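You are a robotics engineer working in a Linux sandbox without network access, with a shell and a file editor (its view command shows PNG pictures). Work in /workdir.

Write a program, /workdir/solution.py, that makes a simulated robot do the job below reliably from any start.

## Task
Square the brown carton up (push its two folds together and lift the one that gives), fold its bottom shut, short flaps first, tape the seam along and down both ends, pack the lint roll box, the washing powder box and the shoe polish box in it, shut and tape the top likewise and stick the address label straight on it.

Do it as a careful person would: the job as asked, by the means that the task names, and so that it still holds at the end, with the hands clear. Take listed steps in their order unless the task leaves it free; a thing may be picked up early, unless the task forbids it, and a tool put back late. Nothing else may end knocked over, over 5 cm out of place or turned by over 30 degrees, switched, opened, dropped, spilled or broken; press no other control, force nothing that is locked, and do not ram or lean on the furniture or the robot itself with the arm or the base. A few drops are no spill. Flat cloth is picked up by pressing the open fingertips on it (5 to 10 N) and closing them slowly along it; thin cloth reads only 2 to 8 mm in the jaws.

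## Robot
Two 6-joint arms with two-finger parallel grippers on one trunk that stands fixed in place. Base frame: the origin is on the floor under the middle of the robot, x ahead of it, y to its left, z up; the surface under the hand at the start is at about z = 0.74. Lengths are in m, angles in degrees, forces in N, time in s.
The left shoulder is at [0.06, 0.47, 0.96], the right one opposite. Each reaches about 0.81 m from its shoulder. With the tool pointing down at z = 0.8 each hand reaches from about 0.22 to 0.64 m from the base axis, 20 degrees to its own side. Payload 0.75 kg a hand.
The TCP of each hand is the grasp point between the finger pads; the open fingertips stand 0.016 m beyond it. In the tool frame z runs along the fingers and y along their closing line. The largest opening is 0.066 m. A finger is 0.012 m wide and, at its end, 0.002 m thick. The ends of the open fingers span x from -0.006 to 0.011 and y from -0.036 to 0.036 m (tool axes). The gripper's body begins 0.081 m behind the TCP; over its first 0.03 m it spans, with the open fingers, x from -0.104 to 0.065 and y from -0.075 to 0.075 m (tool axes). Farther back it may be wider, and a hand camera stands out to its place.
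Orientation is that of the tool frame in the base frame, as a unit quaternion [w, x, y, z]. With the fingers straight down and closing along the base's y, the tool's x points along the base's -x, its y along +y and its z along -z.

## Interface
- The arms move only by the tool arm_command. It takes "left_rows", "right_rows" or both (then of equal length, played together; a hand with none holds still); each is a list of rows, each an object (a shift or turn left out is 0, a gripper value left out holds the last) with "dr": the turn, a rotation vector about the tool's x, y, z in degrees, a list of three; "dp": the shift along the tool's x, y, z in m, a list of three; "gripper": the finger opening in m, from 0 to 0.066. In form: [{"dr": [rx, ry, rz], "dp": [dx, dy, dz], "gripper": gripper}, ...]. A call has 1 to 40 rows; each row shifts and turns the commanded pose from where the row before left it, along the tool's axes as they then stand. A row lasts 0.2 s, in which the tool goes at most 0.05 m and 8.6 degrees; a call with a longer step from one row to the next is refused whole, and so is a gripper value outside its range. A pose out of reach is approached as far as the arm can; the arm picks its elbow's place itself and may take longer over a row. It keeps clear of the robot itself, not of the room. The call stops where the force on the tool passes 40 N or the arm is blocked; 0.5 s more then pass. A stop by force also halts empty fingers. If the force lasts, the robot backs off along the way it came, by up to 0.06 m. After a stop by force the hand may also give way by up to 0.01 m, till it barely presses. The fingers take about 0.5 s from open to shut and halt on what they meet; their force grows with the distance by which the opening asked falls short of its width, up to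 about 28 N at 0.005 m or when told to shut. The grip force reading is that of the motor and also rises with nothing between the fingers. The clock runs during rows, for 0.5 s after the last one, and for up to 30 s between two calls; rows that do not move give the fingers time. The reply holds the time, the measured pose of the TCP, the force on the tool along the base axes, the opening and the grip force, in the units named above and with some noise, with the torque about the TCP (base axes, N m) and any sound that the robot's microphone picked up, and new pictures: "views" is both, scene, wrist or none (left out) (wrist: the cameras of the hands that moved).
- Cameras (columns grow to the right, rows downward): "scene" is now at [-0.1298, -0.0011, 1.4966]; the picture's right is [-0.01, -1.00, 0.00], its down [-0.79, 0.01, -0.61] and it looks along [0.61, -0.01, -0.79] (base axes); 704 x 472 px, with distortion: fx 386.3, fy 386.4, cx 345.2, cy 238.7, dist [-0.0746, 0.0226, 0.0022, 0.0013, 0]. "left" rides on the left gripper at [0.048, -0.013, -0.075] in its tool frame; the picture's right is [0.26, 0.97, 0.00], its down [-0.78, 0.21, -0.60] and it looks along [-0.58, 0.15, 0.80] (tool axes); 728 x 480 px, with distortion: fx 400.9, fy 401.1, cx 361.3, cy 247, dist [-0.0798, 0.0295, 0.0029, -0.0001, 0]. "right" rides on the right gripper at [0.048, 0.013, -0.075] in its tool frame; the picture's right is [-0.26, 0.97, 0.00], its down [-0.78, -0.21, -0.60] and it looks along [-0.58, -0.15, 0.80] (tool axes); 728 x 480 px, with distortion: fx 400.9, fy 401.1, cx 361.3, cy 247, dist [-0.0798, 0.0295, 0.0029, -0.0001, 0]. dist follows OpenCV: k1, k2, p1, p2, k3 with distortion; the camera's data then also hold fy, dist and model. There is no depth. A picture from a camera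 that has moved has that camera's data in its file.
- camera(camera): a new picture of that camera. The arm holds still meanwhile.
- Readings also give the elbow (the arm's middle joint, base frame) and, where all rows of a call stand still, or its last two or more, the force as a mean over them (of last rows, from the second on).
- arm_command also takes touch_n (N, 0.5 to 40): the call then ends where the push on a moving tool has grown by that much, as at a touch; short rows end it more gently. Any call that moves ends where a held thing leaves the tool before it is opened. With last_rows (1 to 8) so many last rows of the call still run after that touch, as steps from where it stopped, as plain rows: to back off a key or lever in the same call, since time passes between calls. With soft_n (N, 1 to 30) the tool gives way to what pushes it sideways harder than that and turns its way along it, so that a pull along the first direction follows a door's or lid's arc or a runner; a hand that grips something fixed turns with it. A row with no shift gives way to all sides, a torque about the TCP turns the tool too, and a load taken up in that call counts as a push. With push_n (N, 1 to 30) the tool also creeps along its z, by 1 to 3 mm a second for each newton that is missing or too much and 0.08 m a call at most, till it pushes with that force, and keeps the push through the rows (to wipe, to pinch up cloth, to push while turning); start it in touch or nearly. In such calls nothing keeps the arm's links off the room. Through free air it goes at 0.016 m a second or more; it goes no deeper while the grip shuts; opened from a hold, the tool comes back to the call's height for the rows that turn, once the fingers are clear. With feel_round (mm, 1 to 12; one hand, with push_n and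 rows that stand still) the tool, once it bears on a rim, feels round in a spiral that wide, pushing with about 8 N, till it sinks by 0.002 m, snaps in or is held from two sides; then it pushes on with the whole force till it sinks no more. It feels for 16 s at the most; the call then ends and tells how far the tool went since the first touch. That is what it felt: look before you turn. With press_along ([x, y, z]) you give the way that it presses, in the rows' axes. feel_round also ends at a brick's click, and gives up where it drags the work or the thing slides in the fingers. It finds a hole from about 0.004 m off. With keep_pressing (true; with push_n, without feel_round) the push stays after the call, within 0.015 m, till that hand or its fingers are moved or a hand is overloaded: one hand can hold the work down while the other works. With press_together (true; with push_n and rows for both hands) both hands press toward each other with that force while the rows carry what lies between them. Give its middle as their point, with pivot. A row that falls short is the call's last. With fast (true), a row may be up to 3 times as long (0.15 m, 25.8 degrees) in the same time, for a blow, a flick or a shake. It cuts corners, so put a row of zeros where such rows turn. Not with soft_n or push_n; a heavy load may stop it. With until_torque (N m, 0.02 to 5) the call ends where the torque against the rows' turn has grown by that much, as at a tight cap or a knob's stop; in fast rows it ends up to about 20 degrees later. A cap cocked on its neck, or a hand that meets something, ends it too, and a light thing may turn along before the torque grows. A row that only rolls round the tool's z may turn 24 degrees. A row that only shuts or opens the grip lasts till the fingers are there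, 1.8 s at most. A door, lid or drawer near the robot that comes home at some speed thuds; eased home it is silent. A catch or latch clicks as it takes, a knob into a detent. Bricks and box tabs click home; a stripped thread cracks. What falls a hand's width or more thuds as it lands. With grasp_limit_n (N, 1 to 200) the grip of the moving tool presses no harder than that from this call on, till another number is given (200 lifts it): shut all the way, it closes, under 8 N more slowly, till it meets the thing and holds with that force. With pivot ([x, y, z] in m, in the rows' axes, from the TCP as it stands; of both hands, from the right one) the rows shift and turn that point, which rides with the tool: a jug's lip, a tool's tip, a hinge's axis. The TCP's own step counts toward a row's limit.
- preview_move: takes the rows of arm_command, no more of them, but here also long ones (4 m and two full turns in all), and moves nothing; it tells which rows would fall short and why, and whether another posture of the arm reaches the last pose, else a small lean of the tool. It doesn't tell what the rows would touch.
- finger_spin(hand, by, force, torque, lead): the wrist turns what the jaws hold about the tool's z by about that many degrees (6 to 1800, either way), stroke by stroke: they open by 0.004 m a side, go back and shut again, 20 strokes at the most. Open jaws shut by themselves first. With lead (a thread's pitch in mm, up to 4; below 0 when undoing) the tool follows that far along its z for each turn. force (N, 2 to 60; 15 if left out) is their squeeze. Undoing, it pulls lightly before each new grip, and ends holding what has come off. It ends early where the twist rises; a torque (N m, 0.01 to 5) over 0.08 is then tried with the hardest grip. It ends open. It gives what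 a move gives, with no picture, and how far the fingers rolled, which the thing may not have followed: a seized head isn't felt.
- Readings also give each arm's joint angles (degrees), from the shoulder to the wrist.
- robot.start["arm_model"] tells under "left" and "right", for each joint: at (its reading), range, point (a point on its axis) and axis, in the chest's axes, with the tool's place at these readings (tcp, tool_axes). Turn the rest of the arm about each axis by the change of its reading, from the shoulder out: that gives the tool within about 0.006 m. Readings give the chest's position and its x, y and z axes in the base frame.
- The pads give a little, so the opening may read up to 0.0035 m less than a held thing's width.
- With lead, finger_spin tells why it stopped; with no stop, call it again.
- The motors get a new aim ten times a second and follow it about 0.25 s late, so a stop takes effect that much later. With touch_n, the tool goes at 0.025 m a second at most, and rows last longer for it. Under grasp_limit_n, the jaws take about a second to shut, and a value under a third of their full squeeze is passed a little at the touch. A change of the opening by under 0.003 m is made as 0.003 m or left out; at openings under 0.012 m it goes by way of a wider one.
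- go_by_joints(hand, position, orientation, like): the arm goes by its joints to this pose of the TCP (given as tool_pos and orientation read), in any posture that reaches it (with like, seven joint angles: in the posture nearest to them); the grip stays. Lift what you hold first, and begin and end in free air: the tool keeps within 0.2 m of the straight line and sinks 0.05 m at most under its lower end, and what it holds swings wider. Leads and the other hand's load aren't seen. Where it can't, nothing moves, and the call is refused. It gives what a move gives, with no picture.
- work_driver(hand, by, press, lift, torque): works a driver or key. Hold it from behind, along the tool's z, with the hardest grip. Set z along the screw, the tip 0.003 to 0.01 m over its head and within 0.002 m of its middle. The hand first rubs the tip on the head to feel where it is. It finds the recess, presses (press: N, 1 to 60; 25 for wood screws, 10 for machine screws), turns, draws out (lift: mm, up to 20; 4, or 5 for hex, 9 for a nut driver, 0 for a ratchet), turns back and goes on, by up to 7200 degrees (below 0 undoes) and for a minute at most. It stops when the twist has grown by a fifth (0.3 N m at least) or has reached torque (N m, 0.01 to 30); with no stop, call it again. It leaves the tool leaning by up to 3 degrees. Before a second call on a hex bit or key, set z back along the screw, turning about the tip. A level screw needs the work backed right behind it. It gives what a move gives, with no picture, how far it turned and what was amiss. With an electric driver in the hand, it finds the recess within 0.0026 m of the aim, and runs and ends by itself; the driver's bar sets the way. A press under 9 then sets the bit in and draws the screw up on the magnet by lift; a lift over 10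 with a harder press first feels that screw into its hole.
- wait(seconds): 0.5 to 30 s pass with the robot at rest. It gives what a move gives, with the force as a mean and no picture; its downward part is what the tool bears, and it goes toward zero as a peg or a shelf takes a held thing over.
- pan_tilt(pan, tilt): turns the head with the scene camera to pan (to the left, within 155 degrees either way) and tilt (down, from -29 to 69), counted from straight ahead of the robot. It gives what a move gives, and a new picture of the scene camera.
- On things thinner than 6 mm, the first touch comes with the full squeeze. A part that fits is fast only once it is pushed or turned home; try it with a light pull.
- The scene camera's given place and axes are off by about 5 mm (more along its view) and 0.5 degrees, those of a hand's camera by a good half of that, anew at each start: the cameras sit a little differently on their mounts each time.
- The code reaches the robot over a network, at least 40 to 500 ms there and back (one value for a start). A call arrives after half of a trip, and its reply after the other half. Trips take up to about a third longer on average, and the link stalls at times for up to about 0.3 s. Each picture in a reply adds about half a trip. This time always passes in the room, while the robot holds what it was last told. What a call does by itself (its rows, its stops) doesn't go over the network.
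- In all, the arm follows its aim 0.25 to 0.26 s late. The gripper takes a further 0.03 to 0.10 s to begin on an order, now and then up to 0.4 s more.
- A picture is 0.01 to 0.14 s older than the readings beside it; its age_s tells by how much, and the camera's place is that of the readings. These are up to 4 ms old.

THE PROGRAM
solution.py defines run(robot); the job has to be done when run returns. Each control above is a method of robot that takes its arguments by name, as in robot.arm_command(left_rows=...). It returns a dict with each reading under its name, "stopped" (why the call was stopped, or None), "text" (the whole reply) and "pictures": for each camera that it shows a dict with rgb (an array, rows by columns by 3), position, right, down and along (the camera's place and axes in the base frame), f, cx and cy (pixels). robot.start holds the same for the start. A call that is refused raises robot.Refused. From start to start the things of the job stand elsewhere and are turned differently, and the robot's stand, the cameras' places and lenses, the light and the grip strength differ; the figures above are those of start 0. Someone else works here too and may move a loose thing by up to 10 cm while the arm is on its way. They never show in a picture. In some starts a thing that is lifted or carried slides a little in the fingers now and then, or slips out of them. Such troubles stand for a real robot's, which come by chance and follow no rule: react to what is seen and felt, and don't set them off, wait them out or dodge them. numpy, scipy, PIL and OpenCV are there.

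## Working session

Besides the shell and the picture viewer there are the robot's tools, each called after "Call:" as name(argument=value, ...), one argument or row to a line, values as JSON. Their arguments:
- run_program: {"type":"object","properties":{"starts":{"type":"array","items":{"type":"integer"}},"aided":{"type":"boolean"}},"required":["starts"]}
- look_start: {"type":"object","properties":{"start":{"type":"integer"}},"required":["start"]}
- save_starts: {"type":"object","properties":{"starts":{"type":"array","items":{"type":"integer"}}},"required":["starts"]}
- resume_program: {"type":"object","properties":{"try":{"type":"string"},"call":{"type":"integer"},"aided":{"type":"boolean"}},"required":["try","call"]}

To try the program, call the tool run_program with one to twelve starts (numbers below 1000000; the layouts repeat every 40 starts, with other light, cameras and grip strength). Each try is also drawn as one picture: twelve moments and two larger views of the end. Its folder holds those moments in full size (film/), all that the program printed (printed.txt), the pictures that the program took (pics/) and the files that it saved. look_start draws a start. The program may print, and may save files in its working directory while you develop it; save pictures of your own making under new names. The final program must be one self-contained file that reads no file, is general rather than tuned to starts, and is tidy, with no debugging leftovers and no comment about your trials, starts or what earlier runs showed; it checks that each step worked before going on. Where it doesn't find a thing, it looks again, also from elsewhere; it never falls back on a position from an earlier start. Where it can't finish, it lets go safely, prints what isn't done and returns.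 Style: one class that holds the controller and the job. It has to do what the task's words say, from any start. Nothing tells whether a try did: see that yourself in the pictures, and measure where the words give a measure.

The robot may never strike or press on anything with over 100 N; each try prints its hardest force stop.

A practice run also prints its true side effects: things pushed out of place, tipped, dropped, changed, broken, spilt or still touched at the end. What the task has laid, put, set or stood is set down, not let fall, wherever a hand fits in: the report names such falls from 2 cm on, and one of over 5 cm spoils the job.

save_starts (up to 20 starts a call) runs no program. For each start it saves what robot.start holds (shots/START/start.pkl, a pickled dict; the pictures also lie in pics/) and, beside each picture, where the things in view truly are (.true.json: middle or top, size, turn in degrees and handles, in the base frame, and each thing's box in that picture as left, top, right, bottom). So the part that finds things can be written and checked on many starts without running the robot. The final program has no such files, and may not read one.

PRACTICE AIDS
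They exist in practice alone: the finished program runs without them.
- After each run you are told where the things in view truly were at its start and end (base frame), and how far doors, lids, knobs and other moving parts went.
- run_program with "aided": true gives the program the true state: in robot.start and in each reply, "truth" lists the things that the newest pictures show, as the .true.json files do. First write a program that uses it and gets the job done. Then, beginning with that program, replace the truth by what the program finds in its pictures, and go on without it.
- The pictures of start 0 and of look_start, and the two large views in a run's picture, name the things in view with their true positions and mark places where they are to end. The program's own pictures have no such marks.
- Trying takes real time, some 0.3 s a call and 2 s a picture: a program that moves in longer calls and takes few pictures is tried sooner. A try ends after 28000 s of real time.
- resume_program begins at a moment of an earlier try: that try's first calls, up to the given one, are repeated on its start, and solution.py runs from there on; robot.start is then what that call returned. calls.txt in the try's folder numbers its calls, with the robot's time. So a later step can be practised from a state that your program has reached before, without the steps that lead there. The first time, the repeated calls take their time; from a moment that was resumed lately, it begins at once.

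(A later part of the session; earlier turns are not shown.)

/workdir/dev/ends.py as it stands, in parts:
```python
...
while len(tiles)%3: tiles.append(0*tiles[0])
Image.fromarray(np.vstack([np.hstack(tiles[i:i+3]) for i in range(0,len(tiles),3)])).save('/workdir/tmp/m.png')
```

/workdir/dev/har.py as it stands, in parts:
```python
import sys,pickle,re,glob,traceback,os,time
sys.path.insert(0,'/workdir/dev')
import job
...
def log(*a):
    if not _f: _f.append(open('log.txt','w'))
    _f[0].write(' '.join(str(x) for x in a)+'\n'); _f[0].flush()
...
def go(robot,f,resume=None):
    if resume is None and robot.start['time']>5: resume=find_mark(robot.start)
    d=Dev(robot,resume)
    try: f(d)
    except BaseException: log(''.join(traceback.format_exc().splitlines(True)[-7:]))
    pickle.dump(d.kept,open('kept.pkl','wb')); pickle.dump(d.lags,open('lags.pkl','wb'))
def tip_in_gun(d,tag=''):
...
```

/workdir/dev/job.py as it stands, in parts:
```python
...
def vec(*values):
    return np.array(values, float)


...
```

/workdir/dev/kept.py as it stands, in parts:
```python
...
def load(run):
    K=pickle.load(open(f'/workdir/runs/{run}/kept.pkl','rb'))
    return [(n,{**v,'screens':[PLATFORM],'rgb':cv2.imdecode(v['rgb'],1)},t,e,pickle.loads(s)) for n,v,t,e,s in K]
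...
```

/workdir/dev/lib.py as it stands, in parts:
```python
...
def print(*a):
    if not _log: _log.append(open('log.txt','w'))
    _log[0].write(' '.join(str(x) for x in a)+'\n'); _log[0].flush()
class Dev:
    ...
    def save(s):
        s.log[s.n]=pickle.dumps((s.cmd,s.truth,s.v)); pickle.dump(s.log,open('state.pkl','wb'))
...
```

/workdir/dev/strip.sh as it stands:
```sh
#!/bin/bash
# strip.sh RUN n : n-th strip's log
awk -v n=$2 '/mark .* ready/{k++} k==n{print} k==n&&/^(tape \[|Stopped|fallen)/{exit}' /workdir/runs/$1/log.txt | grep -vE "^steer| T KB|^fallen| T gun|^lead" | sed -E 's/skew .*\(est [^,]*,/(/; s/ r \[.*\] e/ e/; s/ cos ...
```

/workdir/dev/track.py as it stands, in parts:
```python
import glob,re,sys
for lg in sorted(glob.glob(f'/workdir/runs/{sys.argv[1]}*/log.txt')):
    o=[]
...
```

```bash
cd /workdir && dev/strip.sh 202_start59 1 | tail -22 | cut -c1-120; dev/strip.sh 202_start251 1 | tail -7 | cut -c1-120; cat > dev/tapepics.py <<'E'
import sys; sys.path.insert(0,'/workdir/dev')
from har import *
from PIL import Image
tiles=[]
for lg in sorted(glob.glob(f'/workdir/runs/{sys.argv[1]}*/log.txt')):
    K=pickle.load(open(lg[:-7]+'kept.pkl','rb')); n=0
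    for l in open(lg):
        m=re.match(r'#(\d+)',l)
        if m: n=int(m.group(1))
        if l.startswith('tape [') and (len(sys.argv)>2 or '[1. 1. 1. 1.]' not in l):
            v=[k for k in K if k[1]['camera']=='scene' and k[0]<=n+1][-1][1]; im=cv2.imdecode(v['rgb'],1)
            p=v['axes'].T@(vec(.39,-.145,.87)-v['place']); u,w=int(v['cx']+v['f']*p[0]/p[2]),int(v['cy']+v['f']*p[1]/p[2])
            t=cv2.resize(im[w-70:w+70,u-70:u+70],None,fx=3,fy=3,interpolation=cv2.INTER_CUBIC); cv2.putText(t,lg.split('/')[3][9:]+l[4:-1],(5,20),0,0.6,(255,0,0),2); tiles.append(t)
while len(tiles)%3: tiles.append(0*tiles[0])
Image.fromarray(np.vstack([np.hstack(tiles[i:i+3]) for i in range(0,len(tiles),3)])).save('/workdir/tmp/m.png')
E
python dev/tapepics.py 202
```

```text
#284 @-.035,.0174,15,0.5,8.5 [-.045 .001 .011] yaw -0.4 (-0.9) up -0 lean 14 [-0. -0. 0.] grip [-11. 0. -8.] w.0223 F-3.
== mark 285 half t=525
stayed [ 0.384 -0.155 138.552 -0.256 90. 90. 90. 90. ] 0.31860065686404426
#293 e[1 1 2] F[3 3 1] w.022 heard: rip, rip
#294 @0,.0175,4,0.5,8.5 [-.008 0. .011] yaw -0.4 (-0.4) up 0 lean 3 [ 0. -0. -0.] grip [-11. 1. -8.] w.0223 F-0.4
#296 e[1 1 5] F[-3 -5 -2] w.022 heard: rip, rip
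#297 @.04,.0175,-13,0.5,7.93 [.028 .006 .011] yaw -2.0 (-0.4) up 1 lean -15 [ 2. 1. -1.] grip [-10. 2. -8.] w.0218 F-1.1
#299 e[1 0 5] F[-1 -6 -4] w.022 heard: rip
#300 @.065,.016,-26,0.5,7.5 [.054 .004 .011] yaw -1.2 (-0.4) up -0 lean -28 [ 2. 1. -2.] grip [-9. 3. -7.] w.0216 F-3.2
== mark 301 edge t=546
#302 e[-1 0 2] F[ 1 -7 -4] w.022 heard: rip
#303 @0.102,.0102,-45,0,6 [.09 .002 .011] yaw -2.0 (-0.4) up -1 lean -47 [ 3. 1. -1.] grip [-8. 2. -7.] w.0216 F-5.4
#305 @0.11,.0102,-45,0,6 [.098 .002 .011] yaw -2.0 (-0.4) up -1 lean -47 [ 3. 1. -1.] grip [-8. 3. -7.] w.0216 F-1.8
#307 @0.118,.0102,-45,0,6 [0.107 .002 .011] yaw -1.7 (-0.4) up -1 lean -47 [ 3. 1. -1.] grip [-8. 3. -7.] w.0216 F-4.7
#309 @0.126,.0102,-45,0,6 [0.118 0. .009] yaw -2.1 (-0.4) up -2 lean -47 [ 3. 1. -1.] grip [-8. 2. -7.] w.0216 F-6.4
#311 @0.144,-.0193,-65 [ 0.132 -.001 -.003] yaw -0.9 (-0.4) up -2 lean -68 [ 3. 1. -1.] grip [-7. 2. -7.] w.0216 F-8.0
#314 e[ 9 -2 5] F[-8 17 -5] w.024 heard: snap, rip
#315 @0.126,-.0193,-65,-4.8 [ 0.126 .003 -.019] yaw -3.9 (-0.4) up -7 lean -67 [0. 4. 8.] grip [-7. 1. -7.] w.0237 F17.0
#316 e[ 8 -2 -2] F[-6 6 -1] w.024 heard: rip
#317 @0.126,-.0533,-65,-4.8 [ 0.126 .002 -.045] yaw -3.5 (-0.4) up -7 lean -68 [0. 4. 7.] grip [-6. 2. -8.] w.0237 F8.2
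#319 @0.176,-.0473,-32 [ 0.181 .005 -.057] yaw -7.9 (-0.4) up -2 lean -30 [1. 4. 7.] grip [-8. 1. -7.] w.0233 F7.7
#320 e[0 3 6] F[-7 -1 -9] w.022 heard: snap
#372 @0.16,-.0216,-59 [ 0.146 -.001 -.004] yaw 1.7 (-0.7) up -2 lean -63 [ 2. -2. -3.] grip [-4. 3. -2.] w.0216 F-8.2
#374 e[7 0 4] F[-10 14 -5] w.023 heard: rip
#375 @0.126,-.0216,-59,-4.8 [ 0.124 -.003 -.014] yaw 0.9 (-1.7) up -3 lean -64 [-1. -2. 2.] grip [-5. 3. -1.] w.0231 F16
#376 e[ 6 0 -2] F[-6 6 -2] w.023 heard: rip
#377 @0.126,-.0556,-59,-4.8 [ 0.124 -.005 -.041] yaw 0.9 (-1.7) up -4 lean -64 [-1. -2. 2.] grip [-4. 3. -2.] w.0231 F8.
#379 @0.176,-.0496,-32 [ 0.176 -.008 -.055] yaw 0.3 (-1.7) up -3 lean -32 [-2. -2. 0.] grip [-6. 2. -2.] w.0228 F6.8
#380 e[1 4 2] F[-6 -1 -7] w.022 heard: snap
```

View /workdir/tmp/m.png

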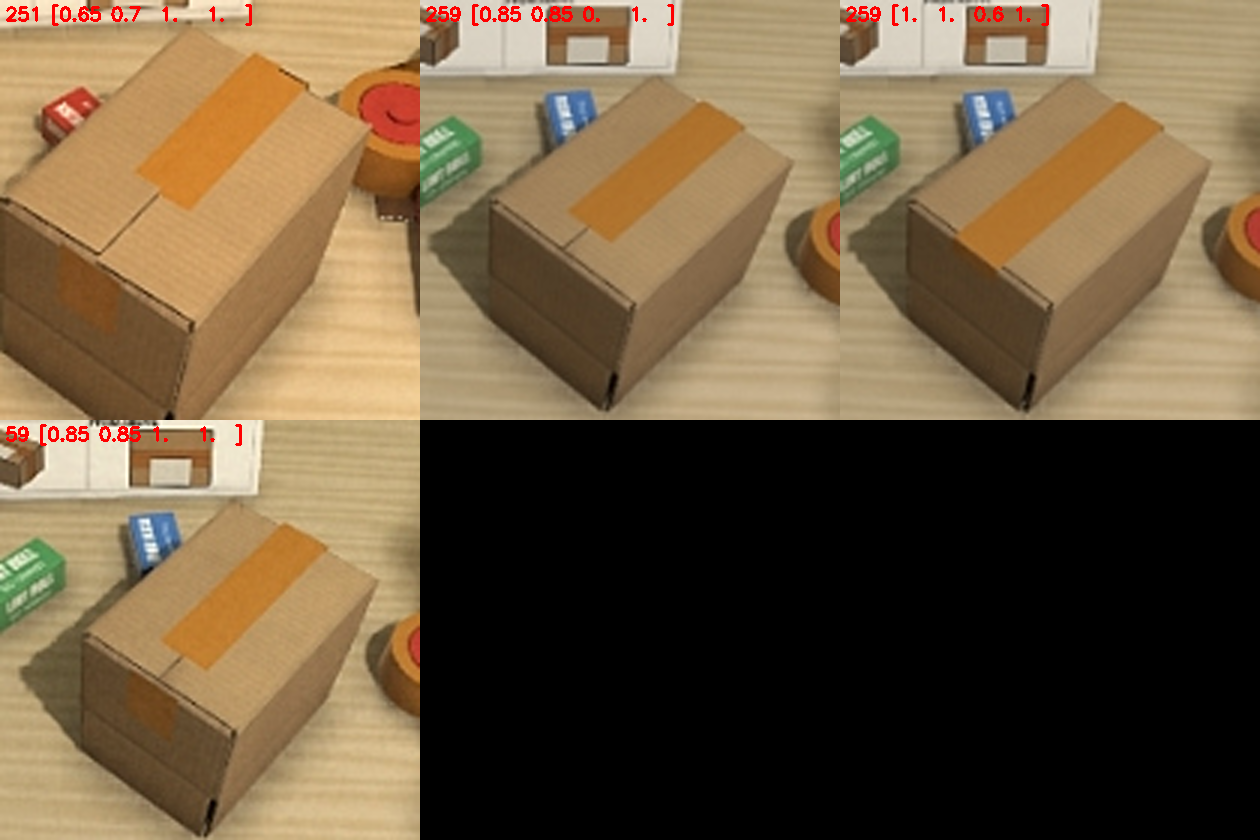

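```bash
cd /workdir && python - <<'E'
import glob,re
o=[]
for lg in sorted(glob.glob('runs/1[78][0-9]_*/log.txt')+glob.glob('runs/202*/log.txt')):
    ls=g=None
    for l in open(lg):
        if l.startswith('least swing'): ls=int(l.split()[2]); g=None
        elif l.startswith('gun [') and g is None: g=[float(x) for x in re.search(r'\[(.*)\]',l).group(1).split()]
        elif g and ls and (l.startswith(('tape [','GUN DROP','Stopped'))):
            o.append((round(g[0]-ls),ls,round(g[3]*1000),round(g[4]*1000),'ok' if '[1. 1. 1. 1.]' in l else 'GAP' if l[0]=='t' else l[:3])); g=None
print(' '.join(','.join(map(str,x)) for x in sorted(o)))
E
grep -n "def lift_across" -A32 src/*.py | cut -d- -f3- | cut -c1-150; grep -n "def hold_shut" -A25 src/h_flaps.py | cut -c1-150
```

```text
-8,34,-21,-1,Sto -3,37,-13,-2,ok -2,34,-17,1,ok -2,34,-15,-5,GAP -2,34,-15,0,ok -2,34,-10,-2,ok -2,37,-9,-6,ok -1,28,-10,11,ok -1,31,-18,-2,ok -1,31,-18,0,ok -1,34,-17,-1,ok -1,34,-16,-5,GAP 0,34,-22,-6,GUN 0,34,-16,-7,GAP 0,34,-15,-2,ok 0,34,-14,-5,ok 1,31,-18,1,ok 1,34,-13,-8,ok 1,34,-10,-7,ok 1,34,-8,-1,GAP 1,34,-8,1,ok 2,28,-18,-1,ok 2,31,-18,-1,ok 2,31,-16,-3,Sto 2,31,-16,-3,ok 2,31,-14,-4,ok 3,28,-20,-2,ok 3,31,-16,-4,ok 3,31,-12,-7,ok 3,31,-11,-3,ok 3,31,-11,-2,ok 4,28,-14,-1,ok 4,28,-13,-1,ok 4,31,-11,-3,ok 5,28,-20,-3,ok 5,28,-13,-4,ok 5,28,-12,2,ok 5,31,-5,1,GAP 6,28,-21,-5,Sto 6,28,-20,-7,GAP 6,28,-17,-3,ok 6,28,-17,-3,ok 6,28,-17,-2,ok 6,28,-16,-2,ok 6,28,-15,-5,ok 6,28,-13,-4,ok 6,28,-13,-3,ok 6,28,-13,1,ok 6,28,-12,-3,ok 6,28,-11,-2,ok 6,28,-10,-3,ok 7,28,-18,-7,GAP 7,28,-17,-5,ok 7,28,-14,-8,GAP 7,28,-14,-7,ok 7,28,-13,-7,ok 7,28,-13,-5,ok 7,28,-12,-5,ok 7,28,-12,-5,ok 7,28,-12,-4,ok 7,28,-12,-4,ok 7,28,-11,-7,ok 7,28,-11,-7,ok 7,28,-11,-6,ok 7,28,-11,-5,ok 7,28,-11,-5,ok 7,28,-11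,-4,ok 7,28,-10,-4,ok 7,28,-9,1,ok 8,28,-13,-7,GAP 8,28,-11,-4,ok 8,28,-11,-3,ok 8,28,-10,-4,GUN 8,28,-10,-3,ok 8,28,-7,-6,ok 9,28,-12,-6,ok 9,28,-9,-7,ok 9,28,-7,-8,GAP
src/j_pack.py:55:    def lift_across(self, goal):
        self.get_ready(lambda: each_hand(self.lifting(goal)), 0)
        stages = self.lifting(goal)
        self.together(*stages[:2])
        self.settle(*HANDS, within=0.004)
        self.together(*stages[2:6], step=0.008, angle=4); self.peek()
        self.together(*stages[6:], step=0.008); self.peek()
        self.carton[:3] = goal
        self.enclose()

    def fetch_boxes(self, zones):
        """Takes away the boxes that lie in the zones, or would be hard to reach while the carton is packed."""
        for name in GOODS:
            if name in self.boxes_in(zones) or self.things[name][1] > -0.08:
                for _ in range(5):
                    if not self.move_box(name, *itertools.product((zones, []), (PACKING_LEANS, LEANS))):
                        break
        self.clear(zones)

    def turn_over(self):
        """Clears the table round the carton, turns it onto its taped bottom and brings it to the place for packing."""
        goal = self.turning_place()
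        zones = [on_table(self.packing_place(), (0.24, 0.225, 0.18), (0, -0.028)), on_table(goal, (0.24, 0.27, 0.01)),
                 on_table(goal, (0.21, 0.17, 0.01), (-0.215, -0.01))]
        self.fetch_boxes(zones); self.mark("fetched")
        self.lift_across(goal); self.mark("across")
        if not self.clear(zones):
            raise Failed("a box is in the way of turning the carton")
        self.get_ready(lambda: each_hand(self.turning(self.carton, goal)), 0, OPEN)
        stages = self.turning(self.carton, goal)
        self.together(*stages[:2])
        self.settle(*HANDS)
        self.together(*stages[2:5], step=0.006); self.peek()
197:    def hold_shut(self):
198-        """Presses both long flaps shut with the left hand and draws them together."""
199-        self.approach("left", self.straddling(), OPEN)
200-        self.carton_stayed(0.03)
201-        path = self.straddling()
202-        self.go("left", path[0])
203-        self.settle("left")
204-        self.press("left", path[1:]); self.peek()
205-        self.set_grip("left", 0.045); self.peek()
206-        self.carton[4:] = 90
207-        self.enclose()
```

```bash
cd /workdir && cat src/i_tape.py && cat dev/build.sh dev/full.sh dev/x.sh
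```

```text
    # Taping

    def gun_path(self, place, swing, slip=NONE, spin=180):
        """Waypoints that take the lying gun by its handle and raise it about its nose, till it has that swing in the jaws."""
        nose, last = vec(*place[:2], TABLE) + turn(Z, place[2]) @ vec(NOSE, GRIP[1], 0), (105 - swing) / 1.5

        def raised(share, side, yaw, slew):
            axes = turn(Z, place[2] + slew * share)
            return at(nose + axes @ turn(Y, last * share) @ (vec(GRIP[0] - NOSE, 0, GRIP[2] + 0.029) + slip), axes @ turn(Z, yaw)
                      @ turn(X, side * (1 - share)) @ turn(Y, 15 - 0.5 * last * share) @ DOWN @ turn(Z, spin), NONE)

        arcs = [[raised(share, *(way * vec(*choice))) for share in np.linspace(0, 1, 5)]
                for choice in ((0, 0, 0), (0, 0, 12), (3, 2, 14), (6, 3, 16)) for way in (1, -1)]
        back = -0.04 * heading(place[2])
        return self.easiest("right", [[shifted(arc[0], 0.08 * Z), *arc, shifted(arc[-1], 0.12 * Z + back)] for arc in arcs], 0.3)

    def hold_gun(self, pose):
        self.gun = vec(*pose)
        origin, axes = gun_in_hand(self.gun)
        self.held["right"] = placed(GUN_SPHERES, (origin, axes))
        self.payload["right"] = 4.0, origin + axes @ vec(0.02, -0.01, 0)

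    def dangling(self, pitch):
        """The waypoint at which the gun hangs beside the carton, in line with the seam."""
        return at(DANGLING, sloping(heading(self.carton[2] - 90), pitch), NONE)

    def measure_gun(self):
        """Finds how the gun sits in the jaws; false if it isn't there."""
        place, axes, _ = self.pose("right")

        def model(p):
            origin, turned = gun_in_hand(p)
            return gun_shape(place + axes @ origin, axes @ turned)

        views = [self.look(head=(-15, 45)), self.look("left")]
        views[1]["arms"][0] = self.spheres("left", self.joints("left"), OPEN + 0.02)
        pose, quality = max((fit(views, model, (self.gun[0] + swing, 0, 0, self.gun[3], 0), (5, 3, 1, 0.008, 0.003), "gun")
                             for swing in (0, -8, 8)), key=lambda found: found[1])
        log("gun", pose, quality); self.gun_truth()
        if quality > 0.2:
            self.hold_gun(pose)
        return quality > 0.2

    def raise_gun(self, path, swing):
        """Takes the gun up along a path; false if it doesn't come."""
        if not self.trace("right", [self.aim["right"], *path], self.aim_joints["right"]):
            self.approach("right", path)
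        self.go("right", shifted(path[1], 0.04 * Z))
        self.settle("right")
        self.pinch("right", path[1:2], 15)
        self.hold_gun((swing + 3, 0, 0, *SLIP)); self.peek_gun()
        if not self.go("right", *path[2:-1], step=0.015, hold=1):
            self.lay_gun(path[1::-1])
            return False
        self.set_grip("right", 0); self.peek_gun()
        self.go("right", path[-1])
        self.forget("gun"); self.mark("raised")
        return True

    def lay_gun(self, path):
        self.go("right", *path[:-1], step=0.012, hold=1); self.peek('red tape gun')
        self.gun = None
        self.let_go("right", 0.055, 0.09 * Z)

    def take_gun(self):
        """Picks the gun up and brings it to the far end of the seam."""
        swing = self.plan_swing()
        for _ in range(5):
            with contextlib.suppress(GunDropped):
                self.approach("right", self.gun_path(self.things["gun"], swing), 0.055)
                if self.refine("gun", "right", "scene") and self.raise_gun(self.gun_path(self.things["gun"], swing), swing):
                    self.approach("right", [self.dangling(90), self.dangling(55)])
                    self.carton_stayed(0.03)
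                    self.go("right", self.dangling(55), self.rolling(*SEAM[0]), hold=2)
                    if self.measure_gun():
                        return
                    self.put_gun_back()
            self.restore_gun()
        raise Failed("the tape gun can't be picked up")

    def topple_gun(self, place, lie):
        """Tips the gun from its edge onto a side."""
        origin, axes = lying_gun(place, lie)
        along, handle = heading(place[2]), origin + axes @ GRIP
        for way in (-np.sign(lie), np.sign(lie)):
            edge = vec(*place[:2], TABLE) + 0.024 * way * heading(place[2] - 90)
            arc = [at(edge + tip @ (handle - edge), tip @ turn(Z, wrap(place[2], 180)) @ DOWN, NONE)
                   for tip in (turn(along, way * angle) for angle in (0, 15, 30, 48))]
            if self.workable("right", [shifted(arc[0], 0.1 * Z), *arc], 0, opening=0.03, ignore=["gun"], fingers=False):
                self.approach("right", [shifted(arc[0], 0.1 * Z), *arc], OPEN)
                self.pinch("right", arc[:1], 15)
                self.go("right", *arc[1:], step=0.006, hold=1)
                return self.let_go("right", away=0.1 * Z)
        raise Failed("the fallen tape gun is out of reach")

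    def bring_gun_home(self, place, lie):
        """Lays the gun in its own place with its hub up. To be turned over, it hangs straight from the fingertips."""
        swing, slip = (0, vec(-0.025, 0, 0.009)) if lie else (32, NONE)
        place = place + (lie > 0) * 2 * GRIP[1] * heading(place[2] - 90)
        for spin in (180, 0):
            up = self.gun_path(place, swing, slip, spin)
            down = self.gun_path(self.gun_home, swing, slip + SLIP[0] / 2 * X, spin + lie)[::-1]
            if self.workable("right", up, 0, opening=0.055, ignore=["gun"], fingers=False) and self.trace("right", down):
                self.approach("right", up, 0.055)
                if self.raise_gun(up, swing):
                    self.approach("right", down); self.peek_gun()
                    self.lay_gun(down)
                return
        raise Failed("the fallen tape gun is out of reach")

    def restore_gun(self):
        """Sees to it that the gun lies in its own place with its hub up."""
        for _ in range(6):
            self.let_go("right", 0.055, 0.03 * Z)
            self.rest("right")
            self.forget("gun")
            self.follow_carton()
            place, lie = self.find_fallen_gun()
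            if lie == 0 and np.all(np.abs(place - self.gun_home) < (0.022, 0.022, 12)):
                return self.note("gun", place)
            self.obstacles["gun"] = bounds(gun_model(lie)(place)[0], place[2])
            with contextlib.suppress(GunDropped):
                (self.topple_gun if lie % 180 else self.bring_gun_home)(place, lie)
        raise Failed("the tape gun doesn't get back to its place")

    def plan_swing(self):
        """The least swing of the gun in the jaws that lets the arm reach the whole seam; with less they hold it firmer."""
        for self.least_swing in range(28, 50, 3):
            self.gun = vec(self.least_swing, 0, 0, *SLIP)
            if any(ease(path) > 0.4 for path in self.trace("right", [self.rolling(*stage) for stage in SEAM])):
                break
        self.gun = None; log("least swing", self.least_swing)
        return self.least_swing

    def put_gun_back(self):
        path = self.gun_path(self.gun_home, self.gun[0], self.gun[3] * X)[::-1]
        self.go("right", self.dangling(55), self.dangling(90))
        self.approach("right", path)
        self.lay_gun(path)
        self.note("gun", self.gun_home)

    def rolling(self, s, z, lean, push=0.0, press=0.0, skew=0.0):
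        """The waypoint with the roller's axis at s along the seam and z over it, and the gun leaning back.

        A push along the seam turns the gun a little in the jaws. In the air and at the near end it is canted to spare the arm."""
        middle, along, _ = self.rim()
        pose = self.gun + vec(0, np.interp(lean, (0, 20), (1, 0)) - 1.3 * push, 0, 0, 0)
        cant = max(np.interp(lean, (-26, 10), (1.5, 0)),
                   self.least_swing - pose[0] + np.interp(lean, (-50, -33), (7, 0)) + np.interp(z, (0.015, 0.035), (0, 12)))
        origin, axes = gun_in_hand(pose)
        upright = turn(Z, -skew) @ frame(heading(self.carton[2] + 90), x=along * sin(lean) - Z * cos(lean))
        return at(middle + s * along + z * Z, upright @ turn(Y, cant) @ axes.T, origin + axes @ ROLLER, push * along - press * Z)

    def roll(self, *stages, skew=0.0):
        """Runs the roller through stages; true if tape was heard to come off the roll."""
        self.heard.clear()
        self.go("right", *(self.rolling(*stage, skew=skew) for stage in stages), step=0.008, angle=3, hold=1)
        self.peek_roller(stages[-1])
        return "rip" in "".join(self.heard)

    def roller_lead(self):
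        """How far the roller has run ahead of its aim, as it does when it loses what it bears on."""
        origin, axes = gun_in_hand(self.gun)
        roller = origin + axes @ ROLLER
        lead = self.point("right", roller) - self.aim["right"][0] - self.aim["right"][1] @ roller
        log("lead", lead @ self.rim()[1], lead[2])
        return lead

    def steadying(self):
        """Waypoints on which the left hand holds the carton down beside the seam."""
        middle, along, right = self.rim()
        hold = at(middle + 0.04 * along - 0.055 * right, sloping(heading(self.carton[2] + 124), 42), TIP_EDGE, -19 * Z)
        return [shifted(hold, 0.04 * Z), shifted(hold, NONE), hold]

    def tape_far_end(self):
        """Sticks the tape's end to the far wall and rolls it over the edge; tells where on the seam the roller then stands.

        The gun is skewed so that the push doesn't swing it aside in the jaws. If no tape comes, it tries to either side."""
        wall, along, skew = -LONG - ROLLER_RADIUS, self.rim()[1], 18
        for push, aside in ((4.8, 0), (4.8, -0.012), (5.4, 0.012), (6.2, -0.02)):
            self.gun[4] += aside
            self.roll((-0.16, TAIL, 18), skew=skew)
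            self.settle("right")
            self.roll((wall - 0.005, TAIL, 18), (wall, TAIL, 18, push), skew=skew)
            wall += np.clip(self.roller_lead() @ along, -0.008, 0.008)
            if self.roll((wall, TAIL, 18, push), (wall, -0.016, 18, push), (wall, -0.009, 18, 3.6), skew=skew):
                break
            self.roll((-0.16, -0.009, 18), SEAM[0])
            self.measure_gun()
        else:
            raise Failed("the tape doesn't take on the far end")
        on_wall = self.roller_lead()
        for z in (0.006, 0.012, 0.018, 0.024):
            self.roll((wall, z, 18, 3.2), skew=skew / 2)
            if (self.roller_lead() - on_wall) @ along > 0.013:
                break
        for s, rise in ((-0.088, 0.01), (-0.08, 0.016), (-0.072, 0.024)):
            self.roll((s - 0.006, z + rise, 18), (s, ON_TOP, 18, 0.5, 1), (s, ON_TOP, 18, 0.5, 8))
            lead = self.roller_lead()
            if lead @ along > -0.01 and lead[2] > -0.018:
                return s
            self.roll((wall, z + rise, 18))
        raise Failed("the roller doesn't get onto the carton")

    def steer(self, s):
        """Looks where the roller's black end stands beside the seam, and corrects the gun's place in the jaws by that."""
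        view, (middle, along, right), cells = self.look(), self.rim(), np.linspace(-0.034, 0.034, 69)
        grid = middle + ON_TOP * Z + (s + cells)[:, None, None] * along + (ROLLER_END + cells)[:, None] * right
        shade = sample(view["colour"], project(view, grid))[..., 2]
        spot = (cv2.GaussianBlur(shade, (0, 0), 8) - cv2.GaussianBlur(shade, (0, 0), 3))[10:-10, 16:-16]
        i, j = np.add(np.unravel_index(spot.argmax(), spot.shape), (10, 16))
        log("steer", s, cells[i].round(3), cells[j].round(3), spot.max().round(2), in_sight(view, grid[i, j][None])[0]); self.gun_truth()
        if spot.max() > 0.3 and in_sight(view, grid[i, j][None])[0]:
            self.gun[4] -= np.clip(0.8 * cells[j], -0.006, 0.006)

    def roll_on_top(self, sink, *stages):
        """Rolls on by places and leans with an even push; sink is how much higher than reckoned the top has proved so far."""
        for s, lean in stages:
            sink = np.clip(sink + self.roller_lead()[2] + 0.003, -0.012, 0.006)
            self.roll((s, ON_TOP + sink, lean, 0.5, np.interp(lean, (-26, 4), (7.5, 8.5))))
            self.steer(s)
        return sink

    def tape_near_end(self, sink):
        """Rolls the tape over the near edge and down the wall, and tips the gun so that its blade cuts it."""
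        wall, sink = LONG + ROLLER_RADIUS, np.clip(sink + self.roller_lead()[2], -0.012, 0.006)
        below, tail = sink - 0.018, sink + TAIL
        for s in wall + np.arange(-3, 4) * 0.008:
            self.roll((s, ON_TOP + sink, -45, 0, 6))
            if self.roller_lead()[2] < -0.007:
                break
        for lean in range(-67, -58, 2):
            paths = self.trace("right", [self.rolling(s + 0.018, below, lean), self.rolling(wall, tail, lean, -4.8)])
            if any(self.room("right", path, ignore=["carton"]).min() > 0.01 for path in paths):
                break
        self.roll((s + 0.018, sink - 0.006, -50), (s + 0.018, below, lean))
        self.settle("right", but=[self.rim()[1]], rounds=2)
        self.roll((wall, below, lean, -4.8))
        self.roll((wall, tail, lean, -4.8))
        self.roll((wall + 0.05, tail + 0.006, -32))
        self.go("right", *(self.rolling(*stage) for stage in ((wall + 0.05, 0.04, -32), (0, 0.07, 0), (-0.17, 0.04, 5))))

    def lay_tape(self):
        """Lays one strip up the far end, along the seam and down the near end."""
        sink = self.roll_on_top(0, (self.tape_far_end(), 18), (-0.035, 15)); self.mark("half")
        self.lift_off("left", 0.04)
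        path = self.steadying()
        self.approach("left", path, 0)
        self.go("left", *path[1:], step=0.008)
        self.carton_stayed(0.008)
        sink = self.roll_on_top(sink, (0, 4), (0.04, -13), (0.065, -26)); self.mark("edge")
        self.tape_near_end(sink)
        self.lift_off("left")

    def tape_share(self, view, first, last, offsets):
        """The share of a line along the seam or down an end where tape shows, against the bare card on both sides."""
        right = self.rim()[2]

        def tint(offset):
            return sample(view["colour"], project(view, np.linspace(first, last, 20) + offset * right))[:, :2].sum(1)

        return np.mean(np.max([tint(offset) for offset in offsets], 0) - np.median([tint(-0.058), tint(0.058)]) > 0.14)

    def taped(self):
        """Whether the flaps stay shut and tape shows all along the seam and down both ends."""
        self.rest(*HANDS)
        view, fits = self.look(), []
        for angle in (90, 50):
            self.carton[6:] = angle
            fits.append(self.fit_carton(view, search=not fits or fits[0][1] < 0.25))
        self.carton = best_fit(fits, -1)
        self.find_carton()
        if self.carton[6] < 90:
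            return False
        (middle, along, _), near, out = self.rim(), self.look(), heading(self.carton[2] + 165)
        self.approach("right", [at(middle - LONG * along + 0.1 * out + 0.01 * Z, frame(-0.2 * out - Z, x=out))], OPEN)
        shares = [self.tape_share(near, middle - 0.104 * along, middle + 0.104 * along, [offset]) for offset in (-0.005, 0.005)]
        shares += [self.tape_share(view, edge - 0.008 * Z, edge - 0.036 * Z, (-0.015, 0, 0.015))
                   for view, edge in ((near, middle + LONG * along), (self.look("right"), middle - LONG * along))]
        log("tape", np.array(shares))
        return min(shares) > 0.85

    def tape(self):
        """Tapes the seam that the left hand holds shut, and once more if the strip leaves a gap."""
        for attempt in range(3):
            if attempt:
                if np.any(np.abs(self.carton[:3] - self.shutting_place()) > (0.025, 0.025, 6)):
                    self.lift_across(self.shutting_place())
                    if self.taped():
                        return
                self.hold_shut()
            self.take_gun(); self.mark("ready")
            try:
                self.lay_tape()
                self.put_gun_back()
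            except GunDropped:
                self.lift_off("left", 0.04)
            self.restore_gun()
            if self.taped():
                return
        raise Failed("the tape doesn't cover the seam and both ends")
#!/bin/bash
cd /workdir; cat src/[a-z]_*.py > dev/job.py
python - <<'P'
import re
H=r'(log|self\.(peek|peek_gun|peek_roller|mark|say|gun_truth|check|skip|stage|trace_back))\('
o=[re.sub(r'; '+H+'.*','',l) for l in open('/workdir/dev/job.py') if not re.match(r'\s*'+H,l)]
open('/workdir/dev/final.py','w').write(''.join(o)); compile(''.join(o),'final','exec')
P
#!/bin/bash
cd /workdir; dev/build.sh; cat > solution.py <<P
import sys; sys.path.insert(0,'/workdir/dev')
from har import *
def f(d):
    ${2:-pass}
    d.work()
def run(robot): go(robot,f,${1:-None})
P
#!/bin/bash
# x.sh "('RUN',call)" < body : experiment wrapper
cd /workdir; dev/build.sh; { echo "import sys; sys.path.insert(0,'/workdir/dev')"; echo "from har import *"; echo "def f(d):"; sed 's/^/    /'; echo "def run(robot): go(robot,f,$1)"; } > solution.py
```

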